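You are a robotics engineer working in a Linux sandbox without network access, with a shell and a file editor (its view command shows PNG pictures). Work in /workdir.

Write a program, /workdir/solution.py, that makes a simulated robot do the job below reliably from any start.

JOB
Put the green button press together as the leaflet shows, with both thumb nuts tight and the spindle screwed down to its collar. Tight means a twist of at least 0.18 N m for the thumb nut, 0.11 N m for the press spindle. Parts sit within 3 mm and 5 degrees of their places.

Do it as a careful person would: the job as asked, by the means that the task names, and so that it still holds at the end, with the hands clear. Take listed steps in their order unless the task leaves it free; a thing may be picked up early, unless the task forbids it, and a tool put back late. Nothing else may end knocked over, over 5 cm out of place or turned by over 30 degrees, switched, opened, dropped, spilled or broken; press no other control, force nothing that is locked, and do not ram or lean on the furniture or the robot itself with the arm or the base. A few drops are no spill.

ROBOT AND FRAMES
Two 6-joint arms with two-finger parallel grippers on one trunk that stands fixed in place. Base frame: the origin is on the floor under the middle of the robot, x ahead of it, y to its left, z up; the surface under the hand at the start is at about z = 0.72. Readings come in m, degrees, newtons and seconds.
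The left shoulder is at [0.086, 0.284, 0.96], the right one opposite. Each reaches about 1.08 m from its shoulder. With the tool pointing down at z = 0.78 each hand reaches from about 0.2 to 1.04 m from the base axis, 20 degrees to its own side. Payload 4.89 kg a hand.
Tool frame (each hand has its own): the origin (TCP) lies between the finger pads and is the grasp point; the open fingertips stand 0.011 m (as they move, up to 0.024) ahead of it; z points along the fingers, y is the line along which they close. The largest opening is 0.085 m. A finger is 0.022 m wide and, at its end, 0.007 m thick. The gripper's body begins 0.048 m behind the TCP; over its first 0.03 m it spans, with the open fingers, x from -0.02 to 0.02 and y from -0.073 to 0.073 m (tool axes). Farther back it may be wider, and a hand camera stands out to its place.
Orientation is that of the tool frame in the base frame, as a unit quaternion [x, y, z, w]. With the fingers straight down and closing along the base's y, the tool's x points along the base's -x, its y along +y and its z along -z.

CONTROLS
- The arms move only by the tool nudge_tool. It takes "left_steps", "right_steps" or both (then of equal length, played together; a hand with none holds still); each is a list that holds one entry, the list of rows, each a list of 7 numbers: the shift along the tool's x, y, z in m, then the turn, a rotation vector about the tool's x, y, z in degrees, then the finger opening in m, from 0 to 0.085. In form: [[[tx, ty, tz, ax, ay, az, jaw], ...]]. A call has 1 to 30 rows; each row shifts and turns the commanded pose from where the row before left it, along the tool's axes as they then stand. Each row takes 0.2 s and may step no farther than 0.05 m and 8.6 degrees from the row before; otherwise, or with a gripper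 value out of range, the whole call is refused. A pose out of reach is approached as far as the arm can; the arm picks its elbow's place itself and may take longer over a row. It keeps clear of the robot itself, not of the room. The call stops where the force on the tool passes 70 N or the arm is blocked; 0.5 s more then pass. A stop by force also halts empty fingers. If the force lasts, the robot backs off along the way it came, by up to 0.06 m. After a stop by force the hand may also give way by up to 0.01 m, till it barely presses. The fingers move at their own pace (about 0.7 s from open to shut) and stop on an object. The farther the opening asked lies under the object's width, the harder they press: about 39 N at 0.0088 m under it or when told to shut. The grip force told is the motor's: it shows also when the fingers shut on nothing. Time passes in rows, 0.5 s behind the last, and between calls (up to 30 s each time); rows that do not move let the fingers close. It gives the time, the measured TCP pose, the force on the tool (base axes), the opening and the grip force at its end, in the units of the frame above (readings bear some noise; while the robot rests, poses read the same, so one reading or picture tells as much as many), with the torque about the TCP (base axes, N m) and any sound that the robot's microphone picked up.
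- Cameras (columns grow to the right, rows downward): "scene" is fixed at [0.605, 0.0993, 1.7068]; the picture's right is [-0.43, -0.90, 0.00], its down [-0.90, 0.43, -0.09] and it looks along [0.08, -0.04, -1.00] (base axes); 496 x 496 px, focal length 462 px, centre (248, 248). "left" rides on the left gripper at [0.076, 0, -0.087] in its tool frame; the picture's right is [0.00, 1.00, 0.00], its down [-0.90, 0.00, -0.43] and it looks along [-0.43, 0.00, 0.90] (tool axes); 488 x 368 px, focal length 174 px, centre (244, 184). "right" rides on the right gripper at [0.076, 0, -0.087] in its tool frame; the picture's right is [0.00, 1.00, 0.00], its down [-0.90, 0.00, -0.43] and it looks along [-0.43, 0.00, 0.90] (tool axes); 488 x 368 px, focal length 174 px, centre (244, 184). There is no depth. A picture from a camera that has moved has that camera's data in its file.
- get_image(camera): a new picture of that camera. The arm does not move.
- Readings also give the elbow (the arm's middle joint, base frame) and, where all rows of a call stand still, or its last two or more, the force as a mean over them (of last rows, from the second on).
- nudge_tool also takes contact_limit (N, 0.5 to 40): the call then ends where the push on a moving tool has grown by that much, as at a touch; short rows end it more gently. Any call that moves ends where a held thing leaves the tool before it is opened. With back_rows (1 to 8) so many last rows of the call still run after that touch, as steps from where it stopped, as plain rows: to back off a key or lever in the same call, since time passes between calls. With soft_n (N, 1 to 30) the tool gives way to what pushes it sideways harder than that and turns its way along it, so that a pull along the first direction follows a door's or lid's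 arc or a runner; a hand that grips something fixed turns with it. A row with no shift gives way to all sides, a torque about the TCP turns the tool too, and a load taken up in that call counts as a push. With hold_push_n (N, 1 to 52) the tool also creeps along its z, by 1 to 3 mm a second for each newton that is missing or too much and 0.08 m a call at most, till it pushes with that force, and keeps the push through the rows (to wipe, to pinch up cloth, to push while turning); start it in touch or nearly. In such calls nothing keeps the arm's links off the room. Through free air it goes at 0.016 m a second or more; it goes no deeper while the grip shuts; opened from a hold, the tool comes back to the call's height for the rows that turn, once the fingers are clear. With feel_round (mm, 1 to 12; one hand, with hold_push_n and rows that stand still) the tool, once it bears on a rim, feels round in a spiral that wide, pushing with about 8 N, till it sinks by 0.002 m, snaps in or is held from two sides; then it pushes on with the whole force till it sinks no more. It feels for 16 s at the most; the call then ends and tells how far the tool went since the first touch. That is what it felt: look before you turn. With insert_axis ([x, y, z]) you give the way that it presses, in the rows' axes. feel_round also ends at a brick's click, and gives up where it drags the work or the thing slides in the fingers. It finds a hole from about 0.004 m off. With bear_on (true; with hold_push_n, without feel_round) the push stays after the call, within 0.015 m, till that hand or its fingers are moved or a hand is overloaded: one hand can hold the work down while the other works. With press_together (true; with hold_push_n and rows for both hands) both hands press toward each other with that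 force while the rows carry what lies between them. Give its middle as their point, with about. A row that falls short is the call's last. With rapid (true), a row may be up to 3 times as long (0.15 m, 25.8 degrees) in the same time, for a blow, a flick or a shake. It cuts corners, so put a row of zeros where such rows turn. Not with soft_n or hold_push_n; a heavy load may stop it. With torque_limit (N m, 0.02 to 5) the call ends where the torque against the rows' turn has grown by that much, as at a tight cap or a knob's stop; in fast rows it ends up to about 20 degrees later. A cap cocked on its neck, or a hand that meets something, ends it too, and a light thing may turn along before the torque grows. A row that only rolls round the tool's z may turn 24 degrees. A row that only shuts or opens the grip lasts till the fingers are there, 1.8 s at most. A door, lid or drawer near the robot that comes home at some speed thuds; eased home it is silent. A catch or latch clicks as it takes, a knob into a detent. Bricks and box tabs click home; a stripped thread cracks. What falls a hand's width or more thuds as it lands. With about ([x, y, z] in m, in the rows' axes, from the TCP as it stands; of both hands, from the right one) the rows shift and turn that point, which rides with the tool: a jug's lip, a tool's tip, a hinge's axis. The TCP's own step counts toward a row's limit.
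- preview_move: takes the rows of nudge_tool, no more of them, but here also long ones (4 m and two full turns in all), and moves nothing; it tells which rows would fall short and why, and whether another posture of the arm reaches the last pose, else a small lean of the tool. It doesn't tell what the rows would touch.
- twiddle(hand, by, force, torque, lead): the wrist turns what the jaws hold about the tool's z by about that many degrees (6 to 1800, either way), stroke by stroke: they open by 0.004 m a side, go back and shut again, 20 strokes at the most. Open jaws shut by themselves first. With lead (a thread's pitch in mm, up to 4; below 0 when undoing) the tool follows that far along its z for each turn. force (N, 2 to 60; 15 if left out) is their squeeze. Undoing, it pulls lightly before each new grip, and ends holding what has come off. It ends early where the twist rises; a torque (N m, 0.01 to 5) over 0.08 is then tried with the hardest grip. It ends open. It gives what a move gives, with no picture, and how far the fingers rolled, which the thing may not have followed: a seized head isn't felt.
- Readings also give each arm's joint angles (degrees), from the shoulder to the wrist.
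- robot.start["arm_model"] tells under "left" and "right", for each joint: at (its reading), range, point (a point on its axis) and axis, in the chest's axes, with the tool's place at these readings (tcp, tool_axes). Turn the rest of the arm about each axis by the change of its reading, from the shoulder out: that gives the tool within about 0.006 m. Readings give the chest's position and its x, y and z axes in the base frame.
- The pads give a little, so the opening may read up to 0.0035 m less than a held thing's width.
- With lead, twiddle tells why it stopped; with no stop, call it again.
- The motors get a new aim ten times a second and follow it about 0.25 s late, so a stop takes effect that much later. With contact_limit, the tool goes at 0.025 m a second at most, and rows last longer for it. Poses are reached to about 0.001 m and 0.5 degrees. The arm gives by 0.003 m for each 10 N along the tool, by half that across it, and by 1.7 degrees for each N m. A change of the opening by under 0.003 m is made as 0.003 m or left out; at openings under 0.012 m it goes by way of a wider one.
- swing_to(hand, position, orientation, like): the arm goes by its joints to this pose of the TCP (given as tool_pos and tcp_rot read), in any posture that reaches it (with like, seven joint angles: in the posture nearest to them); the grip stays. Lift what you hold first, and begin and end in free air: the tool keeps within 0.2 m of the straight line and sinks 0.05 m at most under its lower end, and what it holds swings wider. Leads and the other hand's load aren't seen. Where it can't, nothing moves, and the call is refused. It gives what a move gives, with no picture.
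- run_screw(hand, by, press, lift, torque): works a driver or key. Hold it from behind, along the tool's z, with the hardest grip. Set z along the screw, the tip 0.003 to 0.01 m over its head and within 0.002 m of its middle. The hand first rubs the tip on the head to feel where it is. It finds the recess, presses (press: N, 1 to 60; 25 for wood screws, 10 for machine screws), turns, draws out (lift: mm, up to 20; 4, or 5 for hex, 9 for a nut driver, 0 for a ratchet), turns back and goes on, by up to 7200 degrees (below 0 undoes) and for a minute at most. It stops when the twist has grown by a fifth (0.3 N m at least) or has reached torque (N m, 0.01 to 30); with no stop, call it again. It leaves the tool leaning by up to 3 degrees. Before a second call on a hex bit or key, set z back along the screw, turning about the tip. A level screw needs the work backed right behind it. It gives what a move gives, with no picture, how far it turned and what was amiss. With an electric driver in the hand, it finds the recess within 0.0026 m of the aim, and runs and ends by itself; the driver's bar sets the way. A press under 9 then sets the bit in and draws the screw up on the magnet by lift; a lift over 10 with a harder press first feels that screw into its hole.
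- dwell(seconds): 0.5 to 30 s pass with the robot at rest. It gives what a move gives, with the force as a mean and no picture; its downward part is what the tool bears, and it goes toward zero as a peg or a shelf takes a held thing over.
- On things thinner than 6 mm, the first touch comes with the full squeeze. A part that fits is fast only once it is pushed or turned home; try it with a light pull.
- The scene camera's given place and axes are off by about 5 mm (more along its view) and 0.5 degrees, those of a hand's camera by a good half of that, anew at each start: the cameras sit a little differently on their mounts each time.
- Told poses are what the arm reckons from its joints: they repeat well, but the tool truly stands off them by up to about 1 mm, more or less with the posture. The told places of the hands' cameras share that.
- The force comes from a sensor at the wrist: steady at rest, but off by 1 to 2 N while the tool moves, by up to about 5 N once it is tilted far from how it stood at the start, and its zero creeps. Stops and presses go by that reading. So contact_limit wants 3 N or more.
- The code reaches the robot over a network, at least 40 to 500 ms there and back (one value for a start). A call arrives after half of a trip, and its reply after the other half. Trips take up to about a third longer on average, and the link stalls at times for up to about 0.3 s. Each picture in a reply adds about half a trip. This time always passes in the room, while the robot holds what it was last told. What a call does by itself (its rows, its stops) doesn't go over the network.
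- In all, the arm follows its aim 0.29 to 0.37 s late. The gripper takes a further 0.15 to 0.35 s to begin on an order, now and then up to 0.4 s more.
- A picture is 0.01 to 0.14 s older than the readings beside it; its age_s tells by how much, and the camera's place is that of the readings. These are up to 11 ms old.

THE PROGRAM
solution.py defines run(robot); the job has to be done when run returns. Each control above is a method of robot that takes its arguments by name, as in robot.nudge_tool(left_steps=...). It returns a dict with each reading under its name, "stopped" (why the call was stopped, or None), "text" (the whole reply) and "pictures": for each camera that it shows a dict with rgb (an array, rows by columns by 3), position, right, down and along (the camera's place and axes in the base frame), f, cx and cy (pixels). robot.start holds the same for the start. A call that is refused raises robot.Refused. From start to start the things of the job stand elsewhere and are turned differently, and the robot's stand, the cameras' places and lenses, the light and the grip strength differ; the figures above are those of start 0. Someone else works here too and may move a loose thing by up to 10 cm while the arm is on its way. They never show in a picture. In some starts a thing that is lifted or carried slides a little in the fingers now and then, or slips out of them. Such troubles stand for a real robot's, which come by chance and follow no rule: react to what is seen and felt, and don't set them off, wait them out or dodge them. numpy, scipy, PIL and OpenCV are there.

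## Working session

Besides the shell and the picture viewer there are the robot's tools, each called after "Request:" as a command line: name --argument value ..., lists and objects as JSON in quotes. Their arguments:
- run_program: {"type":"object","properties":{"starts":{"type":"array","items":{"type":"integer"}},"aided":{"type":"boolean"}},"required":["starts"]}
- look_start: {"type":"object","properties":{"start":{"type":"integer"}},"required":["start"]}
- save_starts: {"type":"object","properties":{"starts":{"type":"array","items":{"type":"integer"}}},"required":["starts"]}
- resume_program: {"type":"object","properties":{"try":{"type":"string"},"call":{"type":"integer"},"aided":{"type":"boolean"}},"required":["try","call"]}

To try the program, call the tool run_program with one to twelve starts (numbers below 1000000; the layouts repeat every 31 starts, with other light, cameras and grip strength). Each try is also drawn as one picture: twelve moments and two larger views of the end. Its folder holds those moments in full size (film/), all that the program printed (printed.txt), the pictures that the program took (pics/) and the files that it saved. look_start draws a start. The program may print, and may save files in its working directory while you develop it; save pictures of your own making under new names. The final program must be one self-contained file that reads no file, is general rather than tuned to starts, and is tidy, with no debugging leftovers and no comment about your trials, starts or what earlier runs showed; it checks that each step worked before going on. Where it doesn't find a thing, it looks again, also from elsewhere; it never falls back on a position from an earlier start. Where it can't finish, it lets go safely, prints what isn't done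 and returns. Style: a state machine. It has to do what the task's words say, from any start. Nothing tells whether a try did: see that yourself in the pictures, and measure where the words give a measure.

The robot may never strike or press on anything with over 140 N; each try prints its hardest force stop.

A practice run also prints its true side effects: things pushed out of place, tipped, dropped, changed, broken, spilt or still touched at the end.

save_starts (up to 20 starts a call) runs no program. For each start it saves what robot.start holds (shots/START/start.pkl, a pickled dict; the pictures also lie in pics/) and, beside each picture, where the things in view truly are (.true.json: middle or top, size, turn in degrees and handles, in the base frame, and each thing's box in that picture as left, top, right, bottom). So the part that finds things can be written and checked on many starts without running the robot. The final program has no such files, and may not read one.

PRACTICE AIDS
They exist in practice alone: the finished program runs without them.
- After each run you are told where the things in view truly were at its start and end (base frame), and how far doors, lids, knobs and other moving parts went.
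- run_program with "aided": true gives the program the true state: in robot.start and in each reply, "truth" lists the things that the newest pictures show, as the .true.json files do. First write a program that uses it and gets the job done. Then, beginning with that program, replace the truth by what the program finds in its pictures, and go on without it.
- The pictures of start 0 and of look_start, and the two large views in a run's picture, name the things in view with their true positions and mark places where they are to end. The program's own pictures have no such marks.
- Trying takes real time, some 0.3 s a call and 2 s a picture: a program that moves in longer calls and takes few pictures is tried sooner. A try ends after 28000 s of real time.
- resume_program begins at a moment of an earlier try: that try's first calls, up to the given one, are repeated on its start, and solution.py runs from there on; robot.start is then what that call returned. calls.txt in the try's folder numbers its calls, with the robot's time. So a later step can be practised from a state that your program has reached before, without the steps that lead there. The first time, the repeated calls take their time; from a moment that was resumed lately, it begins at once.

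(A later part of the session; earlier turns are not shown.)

```bash
cd /workdir/dev; cat p2_vision.py
```

```text
# ---------------------------------------------------------------- seeing

class Thing:
    """A shape at a pose, with the share of its edges that the pictures bore out."""

    def __init__(self, shape, pose, match=0.0):
        self.shape, self.pose, self.match = shape, pose, match

    @property
    def middle(self):
        return self.pose(self.shape.height / 2 * Z)

    @property
    def skin(self):
        return self.pose(self.shape.skin)

    def nudge(self, step):
        self.pose = self.pose.turned(Rotation.from_rotvec(step[3:]).as_matrix(), self.middle).shifted(step[:3])

    def overlaps(self, other, by=0.002):
        for a, b in ((self, other), (other, self)):
            local = a.pose.inverse()(b.skin)
            if any(s.depth_outside(local).min() < -by for s in a.shape.solids):
                return True
        return False


class Mount:
    """How a hand's camera truly sits, against the place that is told for it."""

    def __init__(self):
        self.error = np.zeros(6)
        self.pose = Pose()

    def correct(self, step):
        self.error = self.error + step
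        self.pose = Pose(self.error[:3], Rotation.from_rotvec(self.error[3:]).as_matrix())


class View:
    """One picture from a hand's camera."""

    def __init__(self, picture, mount, tool, opening):
        self.told = Pose(picture["position"], np.c_[picture["right"], picture["down"], picture["along"]])
        self.mount, self.tool = mount, tool
        self.f = picture["f"]
        self.centre = np.array([picture["cx"], picture["cy"]]) - 0.5
        self.rgb = cv2.GaussianBlur(np.asarray(picture["rgb"], np.float32), (0, 0), 0.6)
        self.open = np.zeros(self.rgb.shape[:2], np.uint8)
        self.open[1:-1, 1:-1] = 1
        self.open = self.blanked([tool(Gripper.to_tool(s.corners)) for s in Gripper(opening).in_view])

    def blanked(self, solids):
        """The mask of open pixels, less the outlines of these sets of corners."""
        mask = self.open.copy()
        for corners in solids:
            pixels, depth = self.project(corners)
            if depth.min() > 0.01:
                cv2.fillConvexPoly(mask, cv2.convexHull(np.int32(np.round(pixels))), 0)
        return cv2.erode(mask, np.ones((5, 5), np.uint8))

    def without(self, things):
        view = copy.copy(self)
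        view.open = self.blanked([t.pose(s.corners) for t in things for s in t.shape.solids])
        return view

    def from_tool(self):
        """The same picture, with the tool's frame for the world."""
        view = copy.copy(self)
        view.told, view.tool = self.tool.inverse() @ self.told, Pose()
        return view

    @property
    def camera(self):
        return self.told @ self.mount.pose

    def project(self, points):
        local = self.camera.inverse()(points)
        depth = np.maximum(local[:, 2], 0.01)
        return local[:, :2] * (self.f / depth[:, None]) + self.centre, depth

    def shows(self, pixels):
        column, row = np.round(pixels).astype(int).T
        rows, columns = self.open.shape
        return self.open[np.clip(row, 0, rows - 1), np.clip(column, 0, columns - 1)] > 0

    def sample(self, pixels):
        pixels = np.float32(pixels)
        return cv2.remap(self.rgb, pixels[..., 0], pixels[..., 1], cv2.INTER_CUBIC, borderMode=cv2.BORDER_REPLICATE)

    def unhidden(self, points, others):
        shown = self.shows(self.project(points)[0])
        for other in others:
            own = other.pose.inverse()
            shown &= ~other.shape.hides(own(points), own(self.camera.p), 0.001)
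        return shown

    def find_edges(self, shape, pose, reach, others=()):
        """Looks across each edge of the shape, up to reach pixels away, for a step in colour."""
        camera = self.camera
        points, tangents, trust = shape.edges(pose.inverse()(camera.p))
        points, tangents = pose(points), tangents @ pose.R.T
        pixels, depth = self.project(points)
        along = self.project(points + 0.001 * tangents)[0] - pixels
        stretch = np.linalg.norm(along, axis=1)
        keep = self.unhidden(points, others) & (stretch > 0.00025 * self.f / depth)
        if keep.sum() < 6:
            return None
        points, pixels, depth, trust = points[keep], pixels[keep], depth[keep], trust[keep]
        along = along[keep] / stretch[keep, None]
        across = np.c_[along[:, 1], -along[:, 0]]
        steps = np.arange(-reach - 1, reach + 1.01, 0.5)
        lines = pixels[:, None] + steps[:, None] * across[:, None]
        left, middle, right = (self.sample(lines + k * along[:, None]) for k in (-1, 0, 1))
        colour = (left + middle + right) / 3
        slope = np.linalg.norm(colour[:, 2:] - colour[:, :-2], axis=2)
        before, at, after = slope[:, :-2], slope[:, 1:-1], slope[:, 2:]
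        sideways = np.linalg.norm(right - left, axis=2)[:, 2:-2] / 2
        contrast = (at - 1.5 * sideways) / (colour[:, 2:-2].mean(2) + 30)
        strength = np.where((at >= before) & (at > after), np.clip(contrast, 0, None), 0)
        strength = strength ** 2 / (strength ** 2 + 0.07 ** 2)
        best = (strength * np.exp(-0.5 * (steps[2:-2] / reach) ** 2)).argmax(1)
        pick = np.arange(len(best)), best
        bend = np.minimum(before[pick] - 2 * at[pick] + after[pick], -1e-6)
        offset = steps[2:-2][best] + np.clip(0.25 * (before[pick] - after[pick]) / bend, -0.25, 0.25)
        outward = -((pixels - self.centre) * across).sum(1)
        rate = (np.c_[self.f * across, outward] / depth[:, None]) @ camera.R.T
        return Edges(points, rate, offset, strength[pick], trust)

    def rectified(self, z, corner, size, cell):
        """The picture laid on the level plane at z: edge directions (angle doubled) and where it has any."""
        camera = self.camera
        plane = np.c_[cell * X, cell * Y, np.r_[corner, z] - camera.p]
        lens = np.array([[self.f, 0, self.centre[0]], [0, self.f, self.centre[1]], [0, 0, 1]])
        warp = lens @ camera.R.T @ plane
        flat = np.log(cv2.warpPerspective(self.rgb, warp, size, flags=cv2.INTER_LINEAR | cv2.WARP_INVERSE_MAP) + 30)
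        valid = cv2.warpPerspective(self.open, warp, size, flags=cv2.INTER_NEAREST | cv2.WARP_INVERSE_MAP)
        columns, rows = np.ogrid[:size[0], :size[1]]
        near = np.hypot(corner[0] + cell * columns - camera.p[0], corner[1] + cell * rows - camera.p[1]).T
        valid = cv2.erode(valid, np.ones((3, 3), np.uint8)) * (near < 1.6 * (camera.p[2] - z))
        gx, gy = (cv2.Sobel(flat, cv2.CV_32F, *order, scale=1 / 8) for order in ((1, 0), (0, 1)))
        xx, yy, xy = ((a * b) @ np.ones(3, np.float32) for a, b in ((gx, gx), (gy, gy), (gx, gy)))
        weight = valid / (xx + yy + 0.08 ** 2)
        return np.stack([(xx - yy) * weight, 2 * xy * weight, valid]).astype(np.float32)


class Edges:
    """Edge points of a shape, the pixels they move per metre across the edge, and what was found there."""

    def __init__(self, points, rate, offset, strength, trust):
        self.points, self.rate, self.offset, self.strength, self.trust = points, rate, offset, strength, trust

    def rates(self, about):
        return np.c_[self.rate, np.cross(self.points - about, self.rate)]

    def borne_out(self):
        return (self.trust * self.strength * np.exp(-0.5 * (self.offset / 0.8) ** 2)).sum()


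def solve(rates, offset, weight, prior, pull, spread):
    """Robust least squares; prior holds how far each unknown may stray, pull how far it has."""
    step = np.zeros(rates.shape[1])
    for width in (spread, spread / 2, spread / 3):
        w = weight / (1 + ((offset - rates @ step) / max(width, 0.4)) ** 2)
        step = np.linalg.solve(rates.T @ (rates * w[:, None]) + np.diag(prior ** -2.0),
                               rates.T @ (w * offset) - pull * prior ** -2.0)
    return step


ON_TABLE = np.array([5e-3, 5e-3, 1e-6, 1e-6, 1e-6, 0.1])


def fit(shape, pose, views, others=(), freedom=ON_TABLE, reaches=(3, 2, 1.5, 1.5)):
    """Moves the shape, about its middle, till its edges lie on those in the pictures."""
    thing, strayed = Thing(shape, pose), np.zeros(6)
    for reach in reaches:
        found = [e for e in (v.find_edges(shape, thing.pose, reach, others) for v in views) if e]
        if not found:
            return Thing(shape, pose)
        thing.match = sum(e.borne_out() for e in found) / (sum(e.trust.sum() for e in found) + 5)
        step = solve(np.vstack([e.rates(thing.middle) for e in found]), np.concatenate([e.offset for e in found]),
                     np.concatenate([e.strength * e.trust for e in found]), freedom, strayed, reach)
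        thing.nudge(step)
        strayed += step
    return thing


def calibrate(things, views, reaches=(5, 4, 3, 2, 2, 1.5, 1.5)):
    """Fits the things and the cameras' mounts together."""
    mounts = list({id(v.mount): v.mount for v in views}.values())
    prior = np.concatenate([ON_TABLE] * len(things) + [np.repeat([0.003, 0.005], 3)] * len(mounts))
    for reach in reaches:
        rates, offset, weight = [], [], []
        for (k, thing), view in itertools.product(enumerate(things), views):
            edges = view.find_edges(thing.shape, thing.pose, reach, [t for t in things if t is not thing])
            if edges:
                camera, m = view.camera, len(things) + mounts.index(view.mount)
                row = np.zeros((len(edges.offset), len(prior)))
                row[:, 6 * k:6 * k + 6] = edges.rates(thing.middle)
                row[:, 6 * m:6 * m + 6] = -edges.rates(camera.p) @ np.kron(np.eye(2), camera.R)
                rates.append(row)
                offset.append(edges.offset)
                weight.append(edges.strength * edges.trust)
        pull = np.concatenate([np.zeros(6 * len(things))] + [m.error for m in mounts])
        steps = solve(np.vstack(rates), np.concatenate(offset), np.concatenate(weight), prior, pull, reach)
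        steps = steps.reshape(-1, 6)
        for thing, step in zip(things, steps):
            thing.nudge(step)
        for mount, step in zip(mounts, steps[len(things):]):
            mount.correct(step)


class EdgeMap:
    """The edges of several views, laid together on level planes, to search a patch of the table for shapes."""
    BORDER = 52

    def __init__(self, views, middle, radius, cell=0.002, blur=0.5):
        self.views, self.cell, self.blur, self.levels = views, cell, blur, {}
        self.cells = 2 * round(radius / cell) + 1
        self.corner = np.asarray(middle[:2]) - radius - self.BORDER * cell

    def level(self, height):
        key = round(height / self.cell)
        if key not in self.levels:
            size = (self.cells + 2 * self.BORDER,) * 2
            total = sum(v.rectified(TABLE + key * self.cell, self.corner, size, self.cell) for v in self.views)
            self.levels[key] = [cv2.GaussianBlur(t / (total[2] + 0.5), (0, 0), self.blur) for t in total[:2]]
        return self.levels[key]

    def likely(self, shape, rest, count):
        """The best few poses for a shape that rests on the table as given."""
        points, tangents, trust = shape.edges(rest.inverse()(10 * Z))
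        points, tangents = rest(points), tangents @ rest.R.T
        keep = np.flatnonzero((np.abs(tangents[:, 2]) < 0.85) & (trust > 0.5) & (points[:, 2] < 0.07))
        keep = keep[::1 + len(keep) // 90]
        best = np.full((self.cells, self.cells), -np.inf, np.float32)
        best_yaw = np.zeros_like(best)
        for yaw in shape.yaws(rest):
            R = turn(Z, yaw)
            score = np.zeros_like(best)
            for point, tangent in zip(points[keep] @ R.T, tangents[keep] @ R.T):
                i, j = np.round(point[:2] / self.cell).astype(int) + self.BORDER
                double = 2 * math.atan2(tangent[1], tangent[0])
                for field, share in zip(self.level(point[2]), (-math.cos(double), -math.sin(double))):
                    cv2.scaleAdd(field[j:j + self.cells, i:i + self.cells], share, score, score)
            best_yaw[score > best] = yaw
            best = np.maximum(best, score)
        poses = []
        for _ in range(count):
            j, i = np.unravel_index(best.argmax(), best.shape)
            place = self.corner + (np.array([i, j]) + self.BORDER) * self.cell
            poses.append(Pose((*place, TABLE), turn(Z, float(best_yaw[j, i]))) @ rest)
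            cv2.circle(best, (int(i), int(j)), 6, -1e9, -1)
        return poses


def search(shapes, views, known, middle, radius, fallen=False, **grid):
    """Finds as many of the shapes as it can, apart from the known things; fallen ones may lie any way."""
    found, missing = [], list(shapes)
    while missing:
        edges = EdgeMap([v.without(known + found) for v in views], middle, radius, **grid)
        rivals = [fit(shape, pose, views, known + found)
                  for shape in dict.fromkeys(missing) for rest in shape.rests[:None if fallen else 1]
                  for pose in edges.likely(shape, rest, 6)]
        before = len(found)
        for thing in sorted(rivals, key=lambda t: -t.match):
            if (thing.shape in missing and thing.match > thing.shape.sure
                    and not any(thing.overlaps(other) for other in known + found)):
                found.append(thing)
                missing.remove(thing.shape)
        if len(found) == before:
            break
    return found
```

```bash
cd /workdir/dev; cat p3_motion.py p4_plan.py
```

```text
# ---------------------------------------------------------------- moving

class Trouble(Exception):
    """A step did not work out; the job looks again and takes it up anew."""


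class Hand:
    """One arm with its gripper and camera. Goals are poses of the TCP in the base frame."""
    LINKS, SIDESTEP, WRIST, TOOL = 0.817, 0.127, 0.1, 0.242

    def __init__(self, robot, readings, side):
        self.robot, self.readings, self.side = robot, readings, side
        self.sign = 1 if side == "left" else -1
        self.shoulder = np.add(readings["chest position"], readings["arm_model"][side]["point"][0])
        self.mount = Mount()
        self.aim, self.jaw, self.load = self.pose, OPEN, None
        self.rest = Pose((0.42, self.sign * 0.45, TABLE + 0.3), tool_axes(0))

    def reading(self, name):
        return self.readings[f"{self.side}_{name}"]

    @property
    def pose(self):
        return Pose(self.reading("tool_pos"), Rotation.from_quat(self.reading("tcp_rot")).as_matrix())

    def call(self, control, **arguments):
        reply = getattr(self.robot, control)(**arguments)
        self.readings.update(reply)
        return reply

    def bearing(self, pose):
        """The heading of the arm's plane."""
        to_wrist = pose.p - self.TOOL * pose.R[:, 2] - self.shoulder
        return heading(to_wrist) + self.sign * math.degrees(math.asin(self.SIDESTEP / max(gap(to_wrist, (0, 0)), 0.2)))

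    def posture(self, pose):
        """How much farther the arm could stretch at the pose, and how far its wrist is rolled."""
        bearing = math.radians(self.bearing(pose))
        ahead = np.array([math.cos(bearing), math.sin(bearing), 0])
        fingers = pose.R[:, 2]
        link = (fingers @ ahead) * Z - fingers[2] * ahead
        if np.linalg.norm(link) < 0.4 or fingers @ ahead < -0.7:
            return -1.0, 180.0
        link /= np.linalg.norm(link)
        span = pose.p - self.TOOL * fingers - self.WRIST * link - self.shoulder
        roll = math.degrees(math.acos(np.clip(-link @ pose.R[:, 0], -1, 1)))
        return self.LINKS - math.hypot(span @ ahead, span[2]), roll

    def between(self, start, goal, step, swing=7.5):
        """Poses on the straight way to the goal; the wrist rolls the way round that its range allows."""
        ends = []
        for pose in (start, goal):
            tilt = Rotation.align_vectors([pose.R[:, 2]], [-Z])[0]
            bearing = self.bearing(pose)
            yaw = bearing + wrap(heading(-tilt.inv().apply(pose.R[:, 0])) - bearing)
            ends.append(np.r_[pose.p, tilt.as_rotvec(degrees=True), yaw])
        change = ends[1] - ends[0]
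        angle = np.linalg.norm(change[3:6]) + abs(change[6])
        count = max(1, math.ceil(max(np.linalg.norm(change[:3]) / step, angle / swing)))
        return [Pose(v[:3], Rotation.from_rotvec(v[3:6], degrees=True).as_matrix() @ tool_axes(v[6]))
                for v in np.linspace(*ends, count + 1)[1:]]

    def play(self, poses, **options):
        """Runs through the poses, one row each; returns why it was stopped, or None."""
        for first in range(0, len(poses), 30):
            rows, aim = [], self.aim
            for pose in poses[first:first + 30]:
                row = aim.inverse() @ pose
                shift, swing = row.p.round(4), Rotation.from_matrix(row.R).as_rotvec(degrees=True).round(2)
                rows.append([*map(float, shift), *map(float, swing), self.jaw])
                aim = aim @ Pose(shift, Rotation.from_rotvec(swing, degrees=True).as_matrix())
            stopped = self.call("nudge_tool", **{f"{self.side}_steps": [rows]}, **options)["stopped"]
            if not (stopped or "hold_push_n" in options) and np.linalg.norm(self.pose.p - aim.p) > 0.012:
                stopped = "the arm fell short"
            if stopped and "row's line" in stopped:
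                self.aim = aim.at_height(self.pose.p[2])
            else:
                self.aim = self.pose if stopped or "hold_push_n" in options else aim
            if self.load and not self.grips(self.load.shape):
                part, self.load = self.load.shape, None
                raise Trouble(f"the {part.name} slipped out of the fingers")
            if stopped:
                return stopped
        return None

    def way(self, *goals, step=0.045):
        poses = [self.aim]
        for goal in goals:
            poses += self.between(poses[-1], goal, step)
        return poses[1:]

    def move(self, *goals):
        """Goes through free air."""
        stopped = self.play(self.way(*goals) + [goals[-1]] * 2)
        if stopped:
            raise Trouble(f"the {self.side} arm was stopped: {stopped}")

    def lower(self, z, force):
        """Goes slowly straight down to a height, or till it touches; tells how far above it the tool stands."""
        self.play(self.way(self.aim.at_height(z), step=0.01), contact_limit=force)
        return self.pose.p[2] - z

    def settle_at(self, goal, within=0.0006):
        """Goes to the goal and trims off what the arm's reading says is left."""
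        self.move(goal)
        for _ in range(2):
            pose = self.pose
            square = pose.angle_to(goal) < 0.55
            if square and gap(pose.p, goal.p) < within and abs(pose.p[2] - goal.p[2]) < 0.001:
                break
            self.aim = Pose(pose.p, self.aim.R if square else pose.R)
            self.move(goal)

    def set_jaw(self, opening):
        self.jaw = float(np.clip(opening, 0, OPEN))
        self.play([self.aim])

    def grips(self, part):
        return -0.008 < self.reading("width") - part.width < 0.004

    def look(self):
        picture = self.call("get_image", camera=self.side)["pictures"][self.side]
        return View(picture, self.mount, self.pose, self.reading("width"))


# ---------------------------------------------------------------- planning

Place = namedtuple("Place", "pose rise drop")
Reach = namedtuple("Reach", "cost tool part opening rise")
Transfer = namedtuple("Transfer", "cost hand grip pick put")
Stroke = namedtuple("Stroke", "cost hand grip yaw sweep")


def cheapest(options):
    return min((o for o in options if o), key=lambda o: o.cost, default=None)


class Planner:
    """Chooses hands and grips that reach, and that keep clear of the given things.

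    A Place is a pose for a part, the upright way (rise) that leads to it, and how far it may drop there.
    A Reach is the tool's pose for a part's pose; a Stroke is a clockwise sweep that starts at yaw.
    """
    LIFT, PLAY = 0.06, 0.013

    def __init__(self, hands, things):
        self.hands, self.things = hands, things
        self.points = np.vstack([t.skin for t in things] + [np.zeros((1, 3))])
        self.walls = [t for t in things if t.shape is LEAFLET]
        self.ceiling = 0.02 + max([TABLE + BASE.height]
                                  + [t.skin[:, 2].max() for t in things if t.shape is not LEAFLET])

    def strain(self, hand, reach):
        """What it costs the arm to work there; endless where it can't."""
        tilt = reach.tool.tilt(-Z)
        if tilt > 80 or any(gap(reach.tool.p, h.rest.p) < 0.3 for h in self.hands if h is not hand):
            return math.inf
        slack, roll = hand.posture(reach.tool.shifted(reach.rise * Z))
        slack = min(slack, hand.posture(reach.tool)[0])
        if slack < 0.006 or roll > 163:
            return math.inf
        return tilt / 60 + (tilt / 60) ** 2 + 20 * max(0, 0.025 - slack) - 0.5 * slack + 0.2 + 0.4 * (roll / 180) ** 2

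    def crowding(self, reach, near):
        """What it costs to come close to other things on the way down; endless where it would touch."""
        body = gripper(round(reach.opening, 3))
        room = math.inf
        for share in (0, 0.3, 0.65, 1):
            room = min(room, body.room(reach.tool.shifted(share * reach.rise * Z), near))
            if room < 0.001:
                return math.inf
        return 120 * max(0, 0.007 - room)

    def near(self, point):
        return self.points[np.linalg.norm(self.points[:, :2] - point[:2], axis=1) < 0.33]

    def best(self, hand, reaches, bound=math.inf):
        best, near = None, self.near(reaches[0].part.p)
        for reach in sorted((r._replace(cost=r.cost + self.strain(hand, r)) for r in reaches), key=lambda r: r.cost):
            if reach.cost >= bound:
                break
            cost = reach.cost + self.crowding(reach, near)
            if cost < bound:
                best, bound = reach._replace(cost=cost), cost
        return best

    def pick(self, hand, grip, thing, bound=math.inf):
        """A plate may be taken askew, if it has room to swing square as the jaws close."""
        part, reaches = thing.shape, []
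        for spin, skew in itertools.product(part.spins, [0] if part.round else [0, 15, -15, 30, -30]):
            pose = thing.pose @ spin
            pose = pose.turned(turn(Z, skew), (pose @ grip).p)
            slant = math.radians(abs(skew))
            opening = part.width / math.cos(slant) + 2 * PAD * math.tan(slant) + self.PLAY
            reaches.append(Reach(abs(skew) / 15, pose @ grip, pose, opening, self.LIFT))
        best = self.best(hand, reaches, bound)
        if best and best.opening > part.width + self.PLAY + 1e-6:
            if any(Thing(part, best.part).overlaps(t, -0.003) for t in self.things):
                return self.best(hand, reaches[::5], bound)
        return best

    def put(self, hand, grip, part, place, bound=math.inf):
        reaches = []
        for spin, drop in itertools.product(part.spins, np.linspace(0, place.drop, 4 if place.drop else 1)):
            pose = (place.pose @ spin).shifted(drop * Z)
            reaches.append(Reach(20 * drop, pose @ grip, pose, part.width + self.PLAY, place.rise - drop))
        return self.best(hand, reaches, bound)

    def transfer(self, thing, place):
        """The best way to bring the thing to the place in one grip."""
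        best, bound = None, math.inf
        for (cost, grip), hand in itertools.product(thing.shape.grips(), self.hands):
            put = self.put(hand, grip, thing.shape, place, bound - cost)
            pick = put and self.pick(hand, grip, thing, bound - cost - put.cost)
            if pick:
                bound = cost + pick.cost + put.cost
                best = Transfer(bound, hand, grip, pick, put)
        return best

    def stroke(self, thing):
        """The best way to turn a nut or knob: the hand leans only where it could not reach otherwise."""
        part, strokes = thing.shape, []
        near = self.near(thing.pose.p)
        for lean in (0, 8, 16, 24, 32, 40):
            for hand, grip in itertools.product(self.hands, (part.grip(lean), part.grip(-lean))):
                costs = []
                for yaw in range(0, -360, -15):
                    pose = Pose(thing.pose.p, turn(Z, yaw))
                    reach = Reach(0, pose @ grip, pose, part.width + self.PLAY, 0.02)
                    cost = self.strain(hand, reach)
                    costs.append(cost + self.crowding(reach, near) if cost < math.inf else cost)
                strokes += [Stroke(max((costs * 2)[k:k + 1 + sweep // 15]) + 120 / sweep, hand, grip, -15 * k, sweep)
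                            for k in range(24) for sweep in (60, 120, 180)]
        best = cheapest(strokes)
        return best if best.cost < math.inf else None

    def free_place(self, part, rest, wish):
        """A place on the bare table near the wished pose."""
        for radius in np.arange(0, 0.13, 0.02):
            for angle in range(0, 360, 30):
                pose = wish.shifted(radius * turn(Z, angle)[:, 0]) @ rest
                if not any(Thing(part, pose).overlaps(t, -0.035) for t in self.things):
                    return Place(pose, self.LIFT, 0)
        return None

    def aloft(self, hand, tool):
        """The pose raised over all that stands on the table, and drawn back into reach and off the leaflets."""
        body = np.vstack([gripper(0.03).corners, gripper(OPEN).corners] + ([hand.load.skin] if hand.load else []))
        tool = tool.shifted(max(0, self.ceiling - tool(body)[:, 2].min()) * Z)
        back = -turn(Z, heading(tool.p - hand.shoulder))[:, 0]
        for pose in (tool.shifted(back * d) for d in np.arange(0, 0.3, 0.004)):
            if hand.posture(pose)[0] > 0.005 and all(
                    w.shape.solids[0].depth_outside(w.pose.inverse()(pose(body))).min() > 0.02 for w in self.walls):
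                return pose
        return tool

    def route(self, hand, goal):
        """Waypoints from where the hand is, up and across to above the goal."""
        start = self.aloft(hand, hand.aim)
        return [start] + [self.aloft(hand, p) for p in hand.between(start, self.aloft(hand, goal), 0.04, 7)]
```

```bash
cd /workdir/dev; cat p5_job.py
```

```text
# ---------------------------------------------------------------- the job

class Step:
    """Where a part goes: along the base, and the heights (mm) of its underside.

    It meets the press at entry and is home at home. A threaded part is set down at start and then turned
    down at pitch, to the given twist. A plain part may be let go up to drop above its home.
    """

    def __init__(self, part, along, entry, home, drop=0, start=None, pitch=0, twist=0, host=None):
        self.part, self.host, self.twist = part, host, twist
        self.along, self.entry, self.home, self.drop, self.pitch = np.array([along, entry, home, drop, pitch]) / 1000
        self.start = self.home if start is None else start / 1000


STEPS = [Step(LOWER_DIE, 0, 22, 12),
         Step(RING, 0, 46, 36, host=LOWER_DIE),
         *[Step(SPRING, x, 135.5, 22, drop=12) for x in POSTS],
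         Step(RAM, 0, 135.5, 74, drop=30),
         Step(UPPER_DIE, 0, 86, 62, drop=6, host=RAM),
         Step(BRIDGE, 0, 135.5, 112),
         *[Step(NUT, x, 135.5, 128, start=134.5, pitch=1.25, twist=0.27) for x in POSTS],
         Step(SPINDLE, 0, 132, 98, start=110, pitch=3, twist=0.2, host=BRIDGE)]

FIRST_LOOKS = [(0.72, 0.19, -20, 12), (0.6, 0.1, 0, 0), (0.8, 0.3, -40, 15), (0.5, 0.3, 0, 0)]
SURVEY = [(-0.14, 0.17, 0, 0), (0.07, 0.19, 0, 15), (0, 0.01, -90, 0), (-0.01, 0, 50, 0)]
WIDER_SURVEY = [(-0.2, 0.03, 0, 0), (-0.1, 0.3, 0, 0), (0.12, 0.3, 0, 25), (0.12, 0.08, 0, 25), (0, 0.15, 90, 0)]
IN_HAND = np.array([2e-3, 2e-4, 2e-3, 0.005, 0.06, 0.005])
ON_PRESS = np.array([1.5e-3, 1.5e-3, 2e-3, 0.02, 0.02, 0.02])


class Job:
    """The state machine. Each state is a method that returns the next state, or None at the end."""

    def __init__(self, robot):
        self.robot, readings = robot, dict(robot.start)
        self.hands = [Hand(robot, readings, side) for side in ("left", "right")]
        self.hand = self.hands[0]
        self.views = [View(robot.start["pictures"][h.side], h.mount, h.pose, OPEN) for h in self.hands]
        self.base, self.bench = None, None
        self.fixtures, self.loose, self.mounted = [], [], []
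        self.thing, self.plan, self.direct, self.tight = None, None, True, False
        self.setbacks = 0

    def run(self):
        state = self.find_base
        while state:
            try:
                state = state()
            except (Trouble, self.robot.Refused) as trouble:
                self.note(trouble)
                state = None if state == self.give_up else self.recover
            if state and self.setbacks > 8:
                state, self.setbacks = self.give_up, 0

    def note(self, setback):
        print(f"Setback: {setback}.")
        self.setbacks += 1

    # What is known, and moves that many states share.

    @property
    def step(self):
        return STEPS[len(self.mounted)]

    def known(self, but=None):
        return [t for t in [self.base, *self.fixtures, *self.mounted, *self.loose] if t and t is not but]

    def planner(self, but=None):
        return Planner(self.hands, self.known(but))

    def missing(self):
        parts = [step.part for step in STEPS[len(self.mounted):]]
        for thing in self.loose:
            parts.remove(thing.shape)
        return parts

    def seat(self, step, height):
        """The pose of a step's part at a height, centred on the part that takes it."""
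        pose = self.base.pose @ Pose((step.along, 0, height))
        host = next((t for t in self.mounted if t.shape is step.host), None)
        return Pose((*host.pose.p[:2], pose.p[2]), pose.R) if host else pose

    def on_press(self):
        step = self.step
        return Place(self.seat(step, step.start), step.entry - step.start + 0.008, step.drop)

    def on_table(self, thing):
        part, planner = thing.shape, self.planner(thing)
        for rest, yaw in itertools.product(part.rests[:2], (180, 135, 225, 90, 270)):
            place = planner.free_place(part, rest, self.bench @ Pose((-0.19, 0, 0), turn(Z, yaw)))
            if place:
                yield place

    def forget(self, thing):
        self.loose = [t for t in self.loose if t is not thing]

    def use(self, hand):
        """Makes room for a hand by parking the other one."""
        for other in self.hands:
            if other is not hand:
                self.park(other)
        self.hand = hand

    def park(self, hand):
        if gap(hand.aim.p, hand.rest.p) > 0.01:
            hand.move(*self.planner().route(hand, hand.rest))

    def look_from(self, pose):
        hand = self.hand
        if not hand.load:
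            hand.jaw = OPEN
        hand.move(*self.planner().route(hand, pose))
        return hand.look()

    def look_round(self, spots):
        """Pictures from both hands, at spots (ahead, aside, yaw, lean) about the base."""
        views = []
        for hand in sorted(self.hands, key=lambda h: h is not self.hand):
            self.use(hand)
            views += [self.look_from(self.bench @ Pose((ahead, hand.sign * aside, 0.19),
                                                       tool_axes(hand.sign * yaw, lean)))
                      for ahead, aside, yaw, lean in spots]
        return views

    def look_aside(self, pose):
        """Pictures from beside a pose and from over it."""
        back, side = (turn(Z, heading(pose.R[:, 1]) + a)[:, 0] for a in (-90, 0))
        side *= math.copysign(1, side @ (self.hand.shoulder - pose.p))
        return [self.look_from(pose.shifted(0.04 * back + 0.06 * side)), self.look_from(pose)]

    def follow_press(self, views):
        """Finds the base anew, near where it was, and takes the mounted parts along."""
        held = [Thing(self.hand.load.shape, v.tool @ self.hand.load.pose) for v in views if self.hand.load]
        if held:
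            views = [v.without([t]) for v, t in zip(views, held)]
        base = fit(BASE, self.base.pose, views, self.known(self.base), reaches=(5, 3, 2, 1.5, 1.5))
        if base.match < 0.4:
            found = search([BASE], views, [], self.base.pose.p, 0.13, blur=1.0)
            if not found:
                raise Trouble("the base is not where it was")
            base = found[0]
            if base.pose.angle_to(self.base.pose) > 90:
                base.pose = base.pose @ Pose(R=turn(Z, 180))
        shift = base.pose @ self.base.pose.inverse()
        for thing in self.mounted:
            thing.pose = shift @ thing.pose
        self.base.pose, self.base.match = base.pose, base.match

    def see_hold(self, view):
        """Looks whether the part has slid in the fingers, and if so how it is held now."""
        load = self.hand.load
        seen = fit(load.shape, load.pose, [view.from_tool()], freedom=IN_HAND, reaches=(6, 4, 2, 1.5, 1.5))
        if seen.match < 0.8 * load.shape.sure:
            raise Trouble(f"the {load.shape.name} has shifted in the fingers")
        if np.linalg.norm(seen.middle - load.middle) > 0.0025 or seen.pose.angle_to(load.pose) > 3.5:
            load.pose = seen.pose

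    def back_off(self, height):
        """Straight up, as far as the arm reaches."""
        hand = self.hand
        poses = [hand.aim.shifted(h * Z) for h in np.arange(height, 0, -0.005)]
        hand.move(next((p for p in poses if hand.posture(p)[0] > 0.002), hand.aim))

    def let_go(self, rise):
        part, self.hand.load = self.hand.load.shape, None
        self.hand.set_jaw(part.width + Planner.PLAY)
        self.back_off(rise)

    # The states.

    def find_base(self):
        for x, y, yaw, lean in FIRST_LOOKS:
            for hand in self.hands:
                hand.move(Pose((x, hand.sign * max(y, 0.19), TABLE + 0.31), tool_axes(hand.sign * yaw, lean)))
                self.views.append(hand.look())
            found = search([BASE], self.views, [], (0.75, 0), 0.33, blur=1.5)
            if found:
                self.base = found[0]
                self.bench = Pose(self.base.pose.p, turn(Z, wrap(heading(self.base.pose.R[:, 1]), 180)))
                self.fixtures = search([LEAFLET] * 2, self.views, [], self.bench.p, 0.7, cell=0.005)
                return self.survey
        print("The press base was not found.")
        return self.give_up

    def survey(self):
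        views = self.look_round(SURVEY)
        calibrate([self.base], views)
        if fit(BASE, self.base.pose, views).match < 0.55:
            self.base, self.views = None, views
            raise Trouble("what was taken for the base is not it")
        self.fixtures = search([LEAFLET] * 2, self.views + views, [self.base], self.bench.p, 0.7, cell=0.005)
        found = search([BLOCK] + self.missing(), self.views[2:] + views, self.known(), self.bench.p, 0.42)
        calibrate([self.base] + [t for t in found if t.match > 0.65], views, reaches=(2, 1.5, 1.5))
        self.fixtures += [t for t in found if t.shape is BLOCK]
        self.loose = [t for t in found if t.shape is not BLOCK]
        return self.choose

    def seek(self):
        """Looks for the missing parts all over the table, however they may lie."""
        views = []
        for spots in (SURVEY, WIDER_SURVEY):
            views += self.look_round(spots)
            self.follow_press(views)
            self.loose += search(self.missing(), views, self.known(), self.bench.p, 0.48, fallen=True)
            if any(t.shape is self.step.part for t in self.loose):
                return self.choose
        self.loose = []
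        raise Trouble(f"the {self.step.part.name} was not found")

    def choose(self):
        """Plans the next step: straight to the press, or else by way of a better place on the table."""
        if len(self.mounted) == len(STEPS):
            return self.finish
        things = [t for t in self.loose if t.shape is self.step.part]
        if not things:
            return self.seek
        for self.direct, thing in itertools.product((True, False), things):
            planner = self.planner(thing)
            plans = (planner.transfer(thing, p) for p in ([self.on_press()] if self.direct else self.on_table(thing)))
            self.thing, self.plan = thing, next(filter(None, plans), None)
            if self.plan:
                return self.approach
        raise Trouble(f"no hand can take the {self.step.part.name} where it lies")

    def approach(self):
        """Looks at the part from right above its grip: it may have been moved."""
        thing, pick = self.thing, self.plan.pick
        self.use(self.plan.hand)
        hand, planner = self.hand, self.planner()
        over = pick.tool.shifted(pick.rise * Z)
        hand.jaw = OPEN if gripper(OPEN).room(over, planner.points) > 0.01 else pick.opening
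        hand.move(*planner.route(hand, over), over)
        seen = fit(thing.shape, thing.pose, [hand.look()], self.known(thing), reaches=(4, 3, 2, 1.5, 1.5))
        if seen.match < 0.8 * thing.shape.sure:
            raise Trouble(f"the {thing.shape.name} is not where it was")
        shift = seen.pose @ thing.pose.inverse()
        thing.pose = seen.pose
        self.plan = self.plan._replace(pick=pick._replace(tool=shift @ pick.tool, part=shift @ pick.part))
        return self.grasp

    def grasp(self):
        hand, thing, pick = self.hand, self.thing, self.plan.pick
        hand.jaw = pick.opening
        hand.settle_at(pick.tool.shifted(pick.rise * Z), within=0.001)
        if hand.lower(pick.tool.p[2], 8) > 0.002:
            raise Trouble(f"something is in the way of the {thing.shape.name}")
        hand.set_jaw(0)
        if not hand.grips(thing.shape):
            raise Trouble(f"the jaws missed the {thing.shape.name}")
        held = hand.pose.inverse() @ pick.part
        hand.load = Thing(thing.shape, Pose((held.p[0], 0, held.p[2]), self.plan.grip.R.T))
        self.loose.remove(thing)
        self.back_off(pick.rise)
        return self.carry if self.direct else self.set_down

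    def carry(self):
        """Brings the part over the press, and sees how both truly stand."""
        hand, load, put = self.hand, self.hand.load, self.plan.put
        views = self.look_aside(put.tool.shifted(put.rise * Z))
        self.see_hold(views[-1])
        self.follow_press(views)
        put = self.planner().put(hand, load.pose.inverse(), load.shape, self.on_press())
        if not put:
            raise Trouble(f"the {load.shape.name} cannot reach its seat as it is held")
        self.plan = self.plan._replace(put=put)
        return self.insert

    def insert(self):
        """Lowers the part into its seat, and feels round for the way in where it meets a rim."""
        hand, step, put = self.hand, self.step, self.plan.put
        over = put.tool.shifted(put.rise * Z)
        hand.move(*self.planner().route(hand, over))
        hand.settle_at(over)
        felt, left = 0, math.inf
        while left > 0.0025:
            before, left = left, hand.lower(put.tool.p[2] - 0.002, 4) - 0.002
            if left > max(0.0025, before - 0.001):
                felt += 1
                if felt > 2:
                    raise Trouble(f"the {step.part.name} does not go in")
                hand.play([hand.aim] * 2, hold_push_n=8, feel_round=4, insert_axis=[*map(float, -hand.aim.R[2])])
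                left = hand.pose.p[2] - put.tool.p[2]
        self.thing, self.tight = Thing(step.part, self.seat(step, step.start)), False
        self.let_go(put.rise + 0.01)
        return self.tighten if step.pitch else self.check

    def tighten(self):
        """Turns a threaded part down stroke by stroke, till it takes the twist."""
        step, thing = self.step, self.thing
        self.loose.append(thing)
        stroke = self.planner(thing).stroke(thing)
        if not stroke:
            raise Trouble(f"no hand can turn the {step.part.name}")
        self.use(stroke.hand)
        hand, width = self.hand, step.part.width
        height = thing.pose.p[2] - TABLE

        def tool(angle, height):
            return Pose(self.seat(step, max(height, step.home)).p, turn(Z, stroke.yaw - angle)) @ stroke.grip

        self.follow_press(self.look_aside(tool(0, height + 0.03)))
        hand.jaw = width + Planner.PLAY
        hand.settle_at(tool(0, height + 0.03))
        if hand.lower(tool(0, height).p[2], 8) > 0.002:
            raise Trouble(f"something is in the way of the {step.part.name}")
        angles, lead = np.arange(7.5, stroke.sweep + 1, 7.5), step.pitch / 360
        while True:
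            hand.set_jaw(width - 0.006)
            if not hand.grips(step.part):
                raise Trouble(f"the jaws missed the {step.part.name}")
            if hand.play([tool(a, height - lead * a) for a in angles], torque_limit=step.twist):
                break
            height -= lead * stroke.sweep
            if height < step.home - 2.5 * step.pitch:
                raise Trouble(f"the {step.part.name} does not get tight")
            hand.set_jaw(width + 0.008)
            hand.play([tool(a, height) for a in [*angles[-2::-1], 0]])
        hand.set_jaw(width + 0.008)
        hand.move(tool(20, height))
        hand.play([hand.aim] * 4)
        hand.set_jaw(0)
        hand.play([hand.aim] * 4)
        for a in range(21, 33):
            hand.play([tool(a, height)] * 4)
        hand.set_jaw(width + 0.008)
        hand.play([hand.aim] * 4)
        self.tight = True
        self.back_off(0.03)
        return self.check

    def check(self):
        """Looks whether the part is home, or else where on the press it stands."""
        step, hand = self.step, self.hand
        self.forget(self.thing)
        seat = self.seat(step, step.entry)
        views = self.look_aside(Pose(seat.p + 0.04 * Z, hand.aim.R))
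        self.follow_press(views)
        seen = max((fit(step.part, self.seat(step, height), views, self.known(), ON_PRESS)
                    for height in np.linspace(step.home, step.entry, 2 + int((step.entry - step.home) / 0.006))),
                   key=lambda t: t.match)
        if seen.match < 0.8 * step.part.sure:
            return self.look_near
        home = self.seat(step, step.home)
        sits = np.linalg.norm(seen.pose.p - home.p) < 0.0027 and seen.pose.tilt() < 4
        self.thing = seen
        if sits and (self.tight or not step.pitch):
            self.mounted.append(Thing(step.part, Pose((*seen.pose.p[:2], home.p[2]), home.R)))
            self.setbacks, self.tight, self.thing = 0, False, None
            return self.choose
        self.note(f"the {step.part.name} is not home yet")
        if step.pitch:
            return self.tighten
        self.loose.append(seen)
        return self.choose

    def set_down(self):
        """Sets the part down on the table, to take it anew."""
        hand, load = self.hand, self.hand.load
        planner = self.planner()
        puts = (planner.put(hand, load.pose.inverse(), load.shape, place) for place in self.on_table(load))
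        put = next(filter(None, puts), None)
        if not put:
            raise Trouble(f"there is no room to set the {load.shape.name} down")
        hand.move(*planner.route(hand, put.tool), put.tool.shifted(0.025 * Z))
        hand.lower(put.tool.p[2] - 0.006, 5)
        self.thing = Thing(load.shape, put.part)
        self.loose.append(self.thing)
        self.let_go(put.rise)
        return self.choose

    def recover(self):
        """Gets the hand free, and looks for the part again."""
        hand = self.hand
        if not hand.load:
            hand.set_jaw(max(hand.reading("width"), self.step.part.width) + 0.008)
        self.back_off(0.06)
        if hand.load:
            return self.set_down
        if not self.base:
            return self.find_base
        self.forget(self.thing)
        return self.check if gap(hand.pose.p, self.base.pose.p) < 0.1 else self.look_near

    def look_near(self):
        """Looks for the part on the table round the hand."""
        hand = self.hand
        middle = hand.pose.p
        yaw = heading(middle - hand.shoulder)
        views = [self.look_from(Pose((*middle[:2], TABLE + 0.18), tool_axes(yaw + a, 10))) for a in (-50, 50)]
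        self.loose += search([self.step.part], views, self.known(), middle, 0.2, fallen=True)
        return self.choose

    def finish(self):
        for hand in self.hands:
            self.park(hand)
        print("The press is put together.")

    def give_up(self):
        print("Not done:", ", ".join(step.part.name for step in STEPS[len(self.mounted):]))


def run(robot):
    Job(robot).run()
```

```bash
cd /workdir; cat dev/spy.py dev/lib.py dev/show.sh; ls runs tmp shots | head -100
```

```text
# ---- development only: log of all calls
import pickle as _pickle, time as _time, traceback as _tb
_log = open('log.txt', 'w')
def _say(*a): print(*a, file=_log, flush=True)
def _v(x, k=1000): return '(' + ' '.join(f'{v*k:.1f}' for v in np.ravel(x)) + ')'
class _Spy:
    def __init__(s, robot):
        s.robot, s.start, s.Refused = robot, robot.start, robot.Refused
        s.last = dict(robot.start); s.f = open('log.pkl', 'wb'); s.n = 0
        s.dump('start', {}, robot.start)
    def dump(s, name, kw, r):
        d = dict(s.last); d['pictures'] = {k: dict(p, rgb=cv2.imencode('.png', np.asarray(p['rgb']))[1]) for k, p in r.get('pictures', {}).items()}
        _pickle.dump((name, kw, d), s.f); s.f.flush()
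    def __getattr__(s, name):
        def call(**kw):
            r = getattr(s.robot, name)(**kw); s.n += 1
            s.last.update(r); s.dump(name, kw, r)
            opts = {k: v for k, v in kw.items() if not k.endswith('_steps') and k != 'insert_axis'}
            if name != 'get_image':
                h = 'left' if 'left_steps' in kw or kw.get('hand') == 'left' else 'right'
                snd = [l for l in r['text'].split('\n') if 'sound' in l.lower() or 'heard' in l.lower()]
                _say(f"    {s.n} t{r['time_s']:.0f} {h[0]} {len(kw.get(h+'_steps', [[]])[0])} {opts or ''} p{_v(r[h+'_tool_pos'])} F{_v(r[h+'_contact_force'],1)} M{np.round(r[h+'_moment'],2).tolist()} w{r[h+'_width']*1000:.1f}", (r['stopped'] or '')[:110], *snd)
            return r
        return call
def _wrap(name):
    f = getattr(Job, name)
    def g(self):
        _say(f'== {name} call {self.robot.n} step {len(self.mounted)}')
        _pickle.dump(('state', name, dict(n=self.robot.n, things=[(t.shape.name, t.pose.p, t.pose.R, t.match) for t in self.known()], mounts=[h.mount.error for h in self.hands],
            load=self.hand.load and (self.hand.load.shape.name, self.hand.load.pose.p, self.hand.load.pose.R), mounted=len(self.mounted))), self.robot.f)
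        try: return f(self)
        except Exception as e:
            _say('!! ', name, repr(e)); raise
    g.__name__ = name; setattr(Job, name, g)
for _n in 'find_base survey seek choose approach grasp carry insert tighten check set_down look_near recover finish give_up'.split():
    if hasattr(Job, _n): _wrap(_n)
_fit = fit
def fit(shape, pose, views, *a, **k):
    t = _fit(shape, pose, views, *a, **k)
    import sys
    who = sys._getframe(1).f_code.co_name
    if who == '<listcomp>' or who == '<genexpr>': who = sys._getframe(2).f_code.co_name
    if who != 'search':
        _say(f'  fit[{who}] {shape.name} m{t.match:.2f} at{_v(t.middle)} d{_v(t.middle - pose(shape.height/2*Z))} r{_v(Rotation.from_matrix(t.pose.R @ pose.R.T).as_rotvec(degrees=True),1)}')
    return t
_search = search
def search(shapes, *a, **k):
    f = _search(shapes, *a, **k)
    _say('  search', len(shapes), ' '.join(f'{t.shape.name}:{t.match:.2f}{_v(t.middle)}' for t in f))
    return f
_run = run
def run(robot):
    try: _run(_Spy(robot))
    except Exception: _say(_tb.format_exc()); print(_tb.format_exc()[-600:])
import pickle, json, glob, time, os, sys
for _p in sorted(glob.glob('/workdir/dev/p[0-9]_*.py')):
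    exec(compile(open(_p).read(), _p, 'exec'))
np.set_printoptions(precision=2, suppress=True, linewidth=180)
def mkview(d, side, mount):
    tool=Pose(d[side+'_tool_pos'], Rotation.from_quat(d[side+'_tcp_rot']).as_matrix())
    return View(d['pictures'][side], mount, tool, d[side+'_width'])
def draw(view, things, scale=2, crop=None, mask=False, gain=1.0):
    im=cv2.resize(np.clip(view.rgb[:,:,::-1]*gain,0,255).astype(np.uint8),None,fx=scale,fy=scale,interpolation=cv2.INTER_CUBIC)
    if mask:
        m=cv2.resize(view.open,None,fx=scale,fy=scale,interpolation=cv2.INTER_NEAREST)
        cs,_=cv2.findContours(m,cv2.RETR_LIST,cv2.CHAIN_APPROX_NONE); cv2.drawContours(im,cs,-1,(255,255,0),1)
    for t in things:
        P,_,w=t.shape.edges(t.pose.inverse()(view.camera.p))
        P=t.pose(P); px=view.project(P)[0]
        for p,ok in zip(px,view.shows(px)):
            if ok: cv2.circle(im,tuple(int(v) for v in ((p+0.5)*scale-0.5).round()),1,(255,0,255),-1)
    if crop is not None:
        c,h=crop; u,v=((view.project(np.array([c]))[0][0])*scale).astype(int)
        im=cv2.copyMakeBorder(im,h,h,h,h,0); u=int(np.clip(u,0,im.shape[1]-2*h)); v=int(np.clip(v,0,im.shape[0]-2*h)); im=im[v:v+2*h,u:u+2*h]
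    return im
def tile(ims,n,path='/workdir/tmp/m.png'):
    ims=list(ims)
    while len(ims)%n: ims.append(np.zeros_like(ims[0]))
    cv2.imwrite(path,np.vstack([np.hstack(ims[i:i+n]) for i in range(0,len(ims),n)]))
def load(run):
    f=open(f'/workdir/runs/{run}/log.pkl','rb'); out=[]
    while True:
        try: e=pickle.load(f)
        except (EOFError,pickle.UnpicklingError): return out
        for p in e[2].get('pictures',{}).values():
            if np.ndim(p['rgb'])<3: p['rgb']=cv2.imdecode(p['rgb'],1)
        out.append(e)
def views_of(L, mounts):
    return [mkview(d,kw['camera'],mounts[kw['camera']]) for n,kw,d in L if n=='get_image']
def truth_of(s):
    T={}
    for k in (s%31,s%31+31):
      for h in ('scene','left','right'):
        p=f'/workdir/shots/{k}/pics/000_{h}.true.json'
        if os.path.exists(p):
            for t in json.load(open(p))['things']: T[(t['name'],round(t['centre'][0],2),round(t['centre'][1],2))]=t
    return list(T.values())
#!/bin/sh
# show.sh RUN FROM TO : log lines between calls
awk -v a=$2 -v b=$3 '/^    [0-9]+ t/{n=$1} n>=a&&n<=b' /workdir/runs/$1/log.txt | sed 's/contact_limit/cl/; s/torque_limit/tl/; s/hold_push_n/hp/; s/ M\[[^]]*\]//; s/stopped in row/row/; s/: the force on the tool changed.*/ touch/; s/ ([a-z]* hand)//; s/^ *//' | cut -c1-${4:-170}
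runs:
002_start1
004_start0
005_start0
006_start0
007_start0
007_start11
007_start5
007_start6
008_start0
009_start0
010_start0
011_start0
011_start1
011_start13
011_start21
011_start23
011_start28
012_start0
012_start1
012_start2
013_start1
013_start13
013_start2
013_start3
013_start4
013_start5
013_start6
013_start7

shots:
0
1
10
11
12
13
14
15
16
17
18
19
2
20
21
22
23
24
25
26
27
28
29
3
30
31
32
33
34
35
36
37
38
39
4
5
6
7
8
9

tmp:
a1.py
a10.py
a2.py
a3.py
a4.py
a5.py
a6.py
a7.py
a8.py
a9.py
b1.py
clean.py
found.pkl
lay.py
m.png
m0.png
m1.png
m2.png
o1
o2
t1.py
z.png
```

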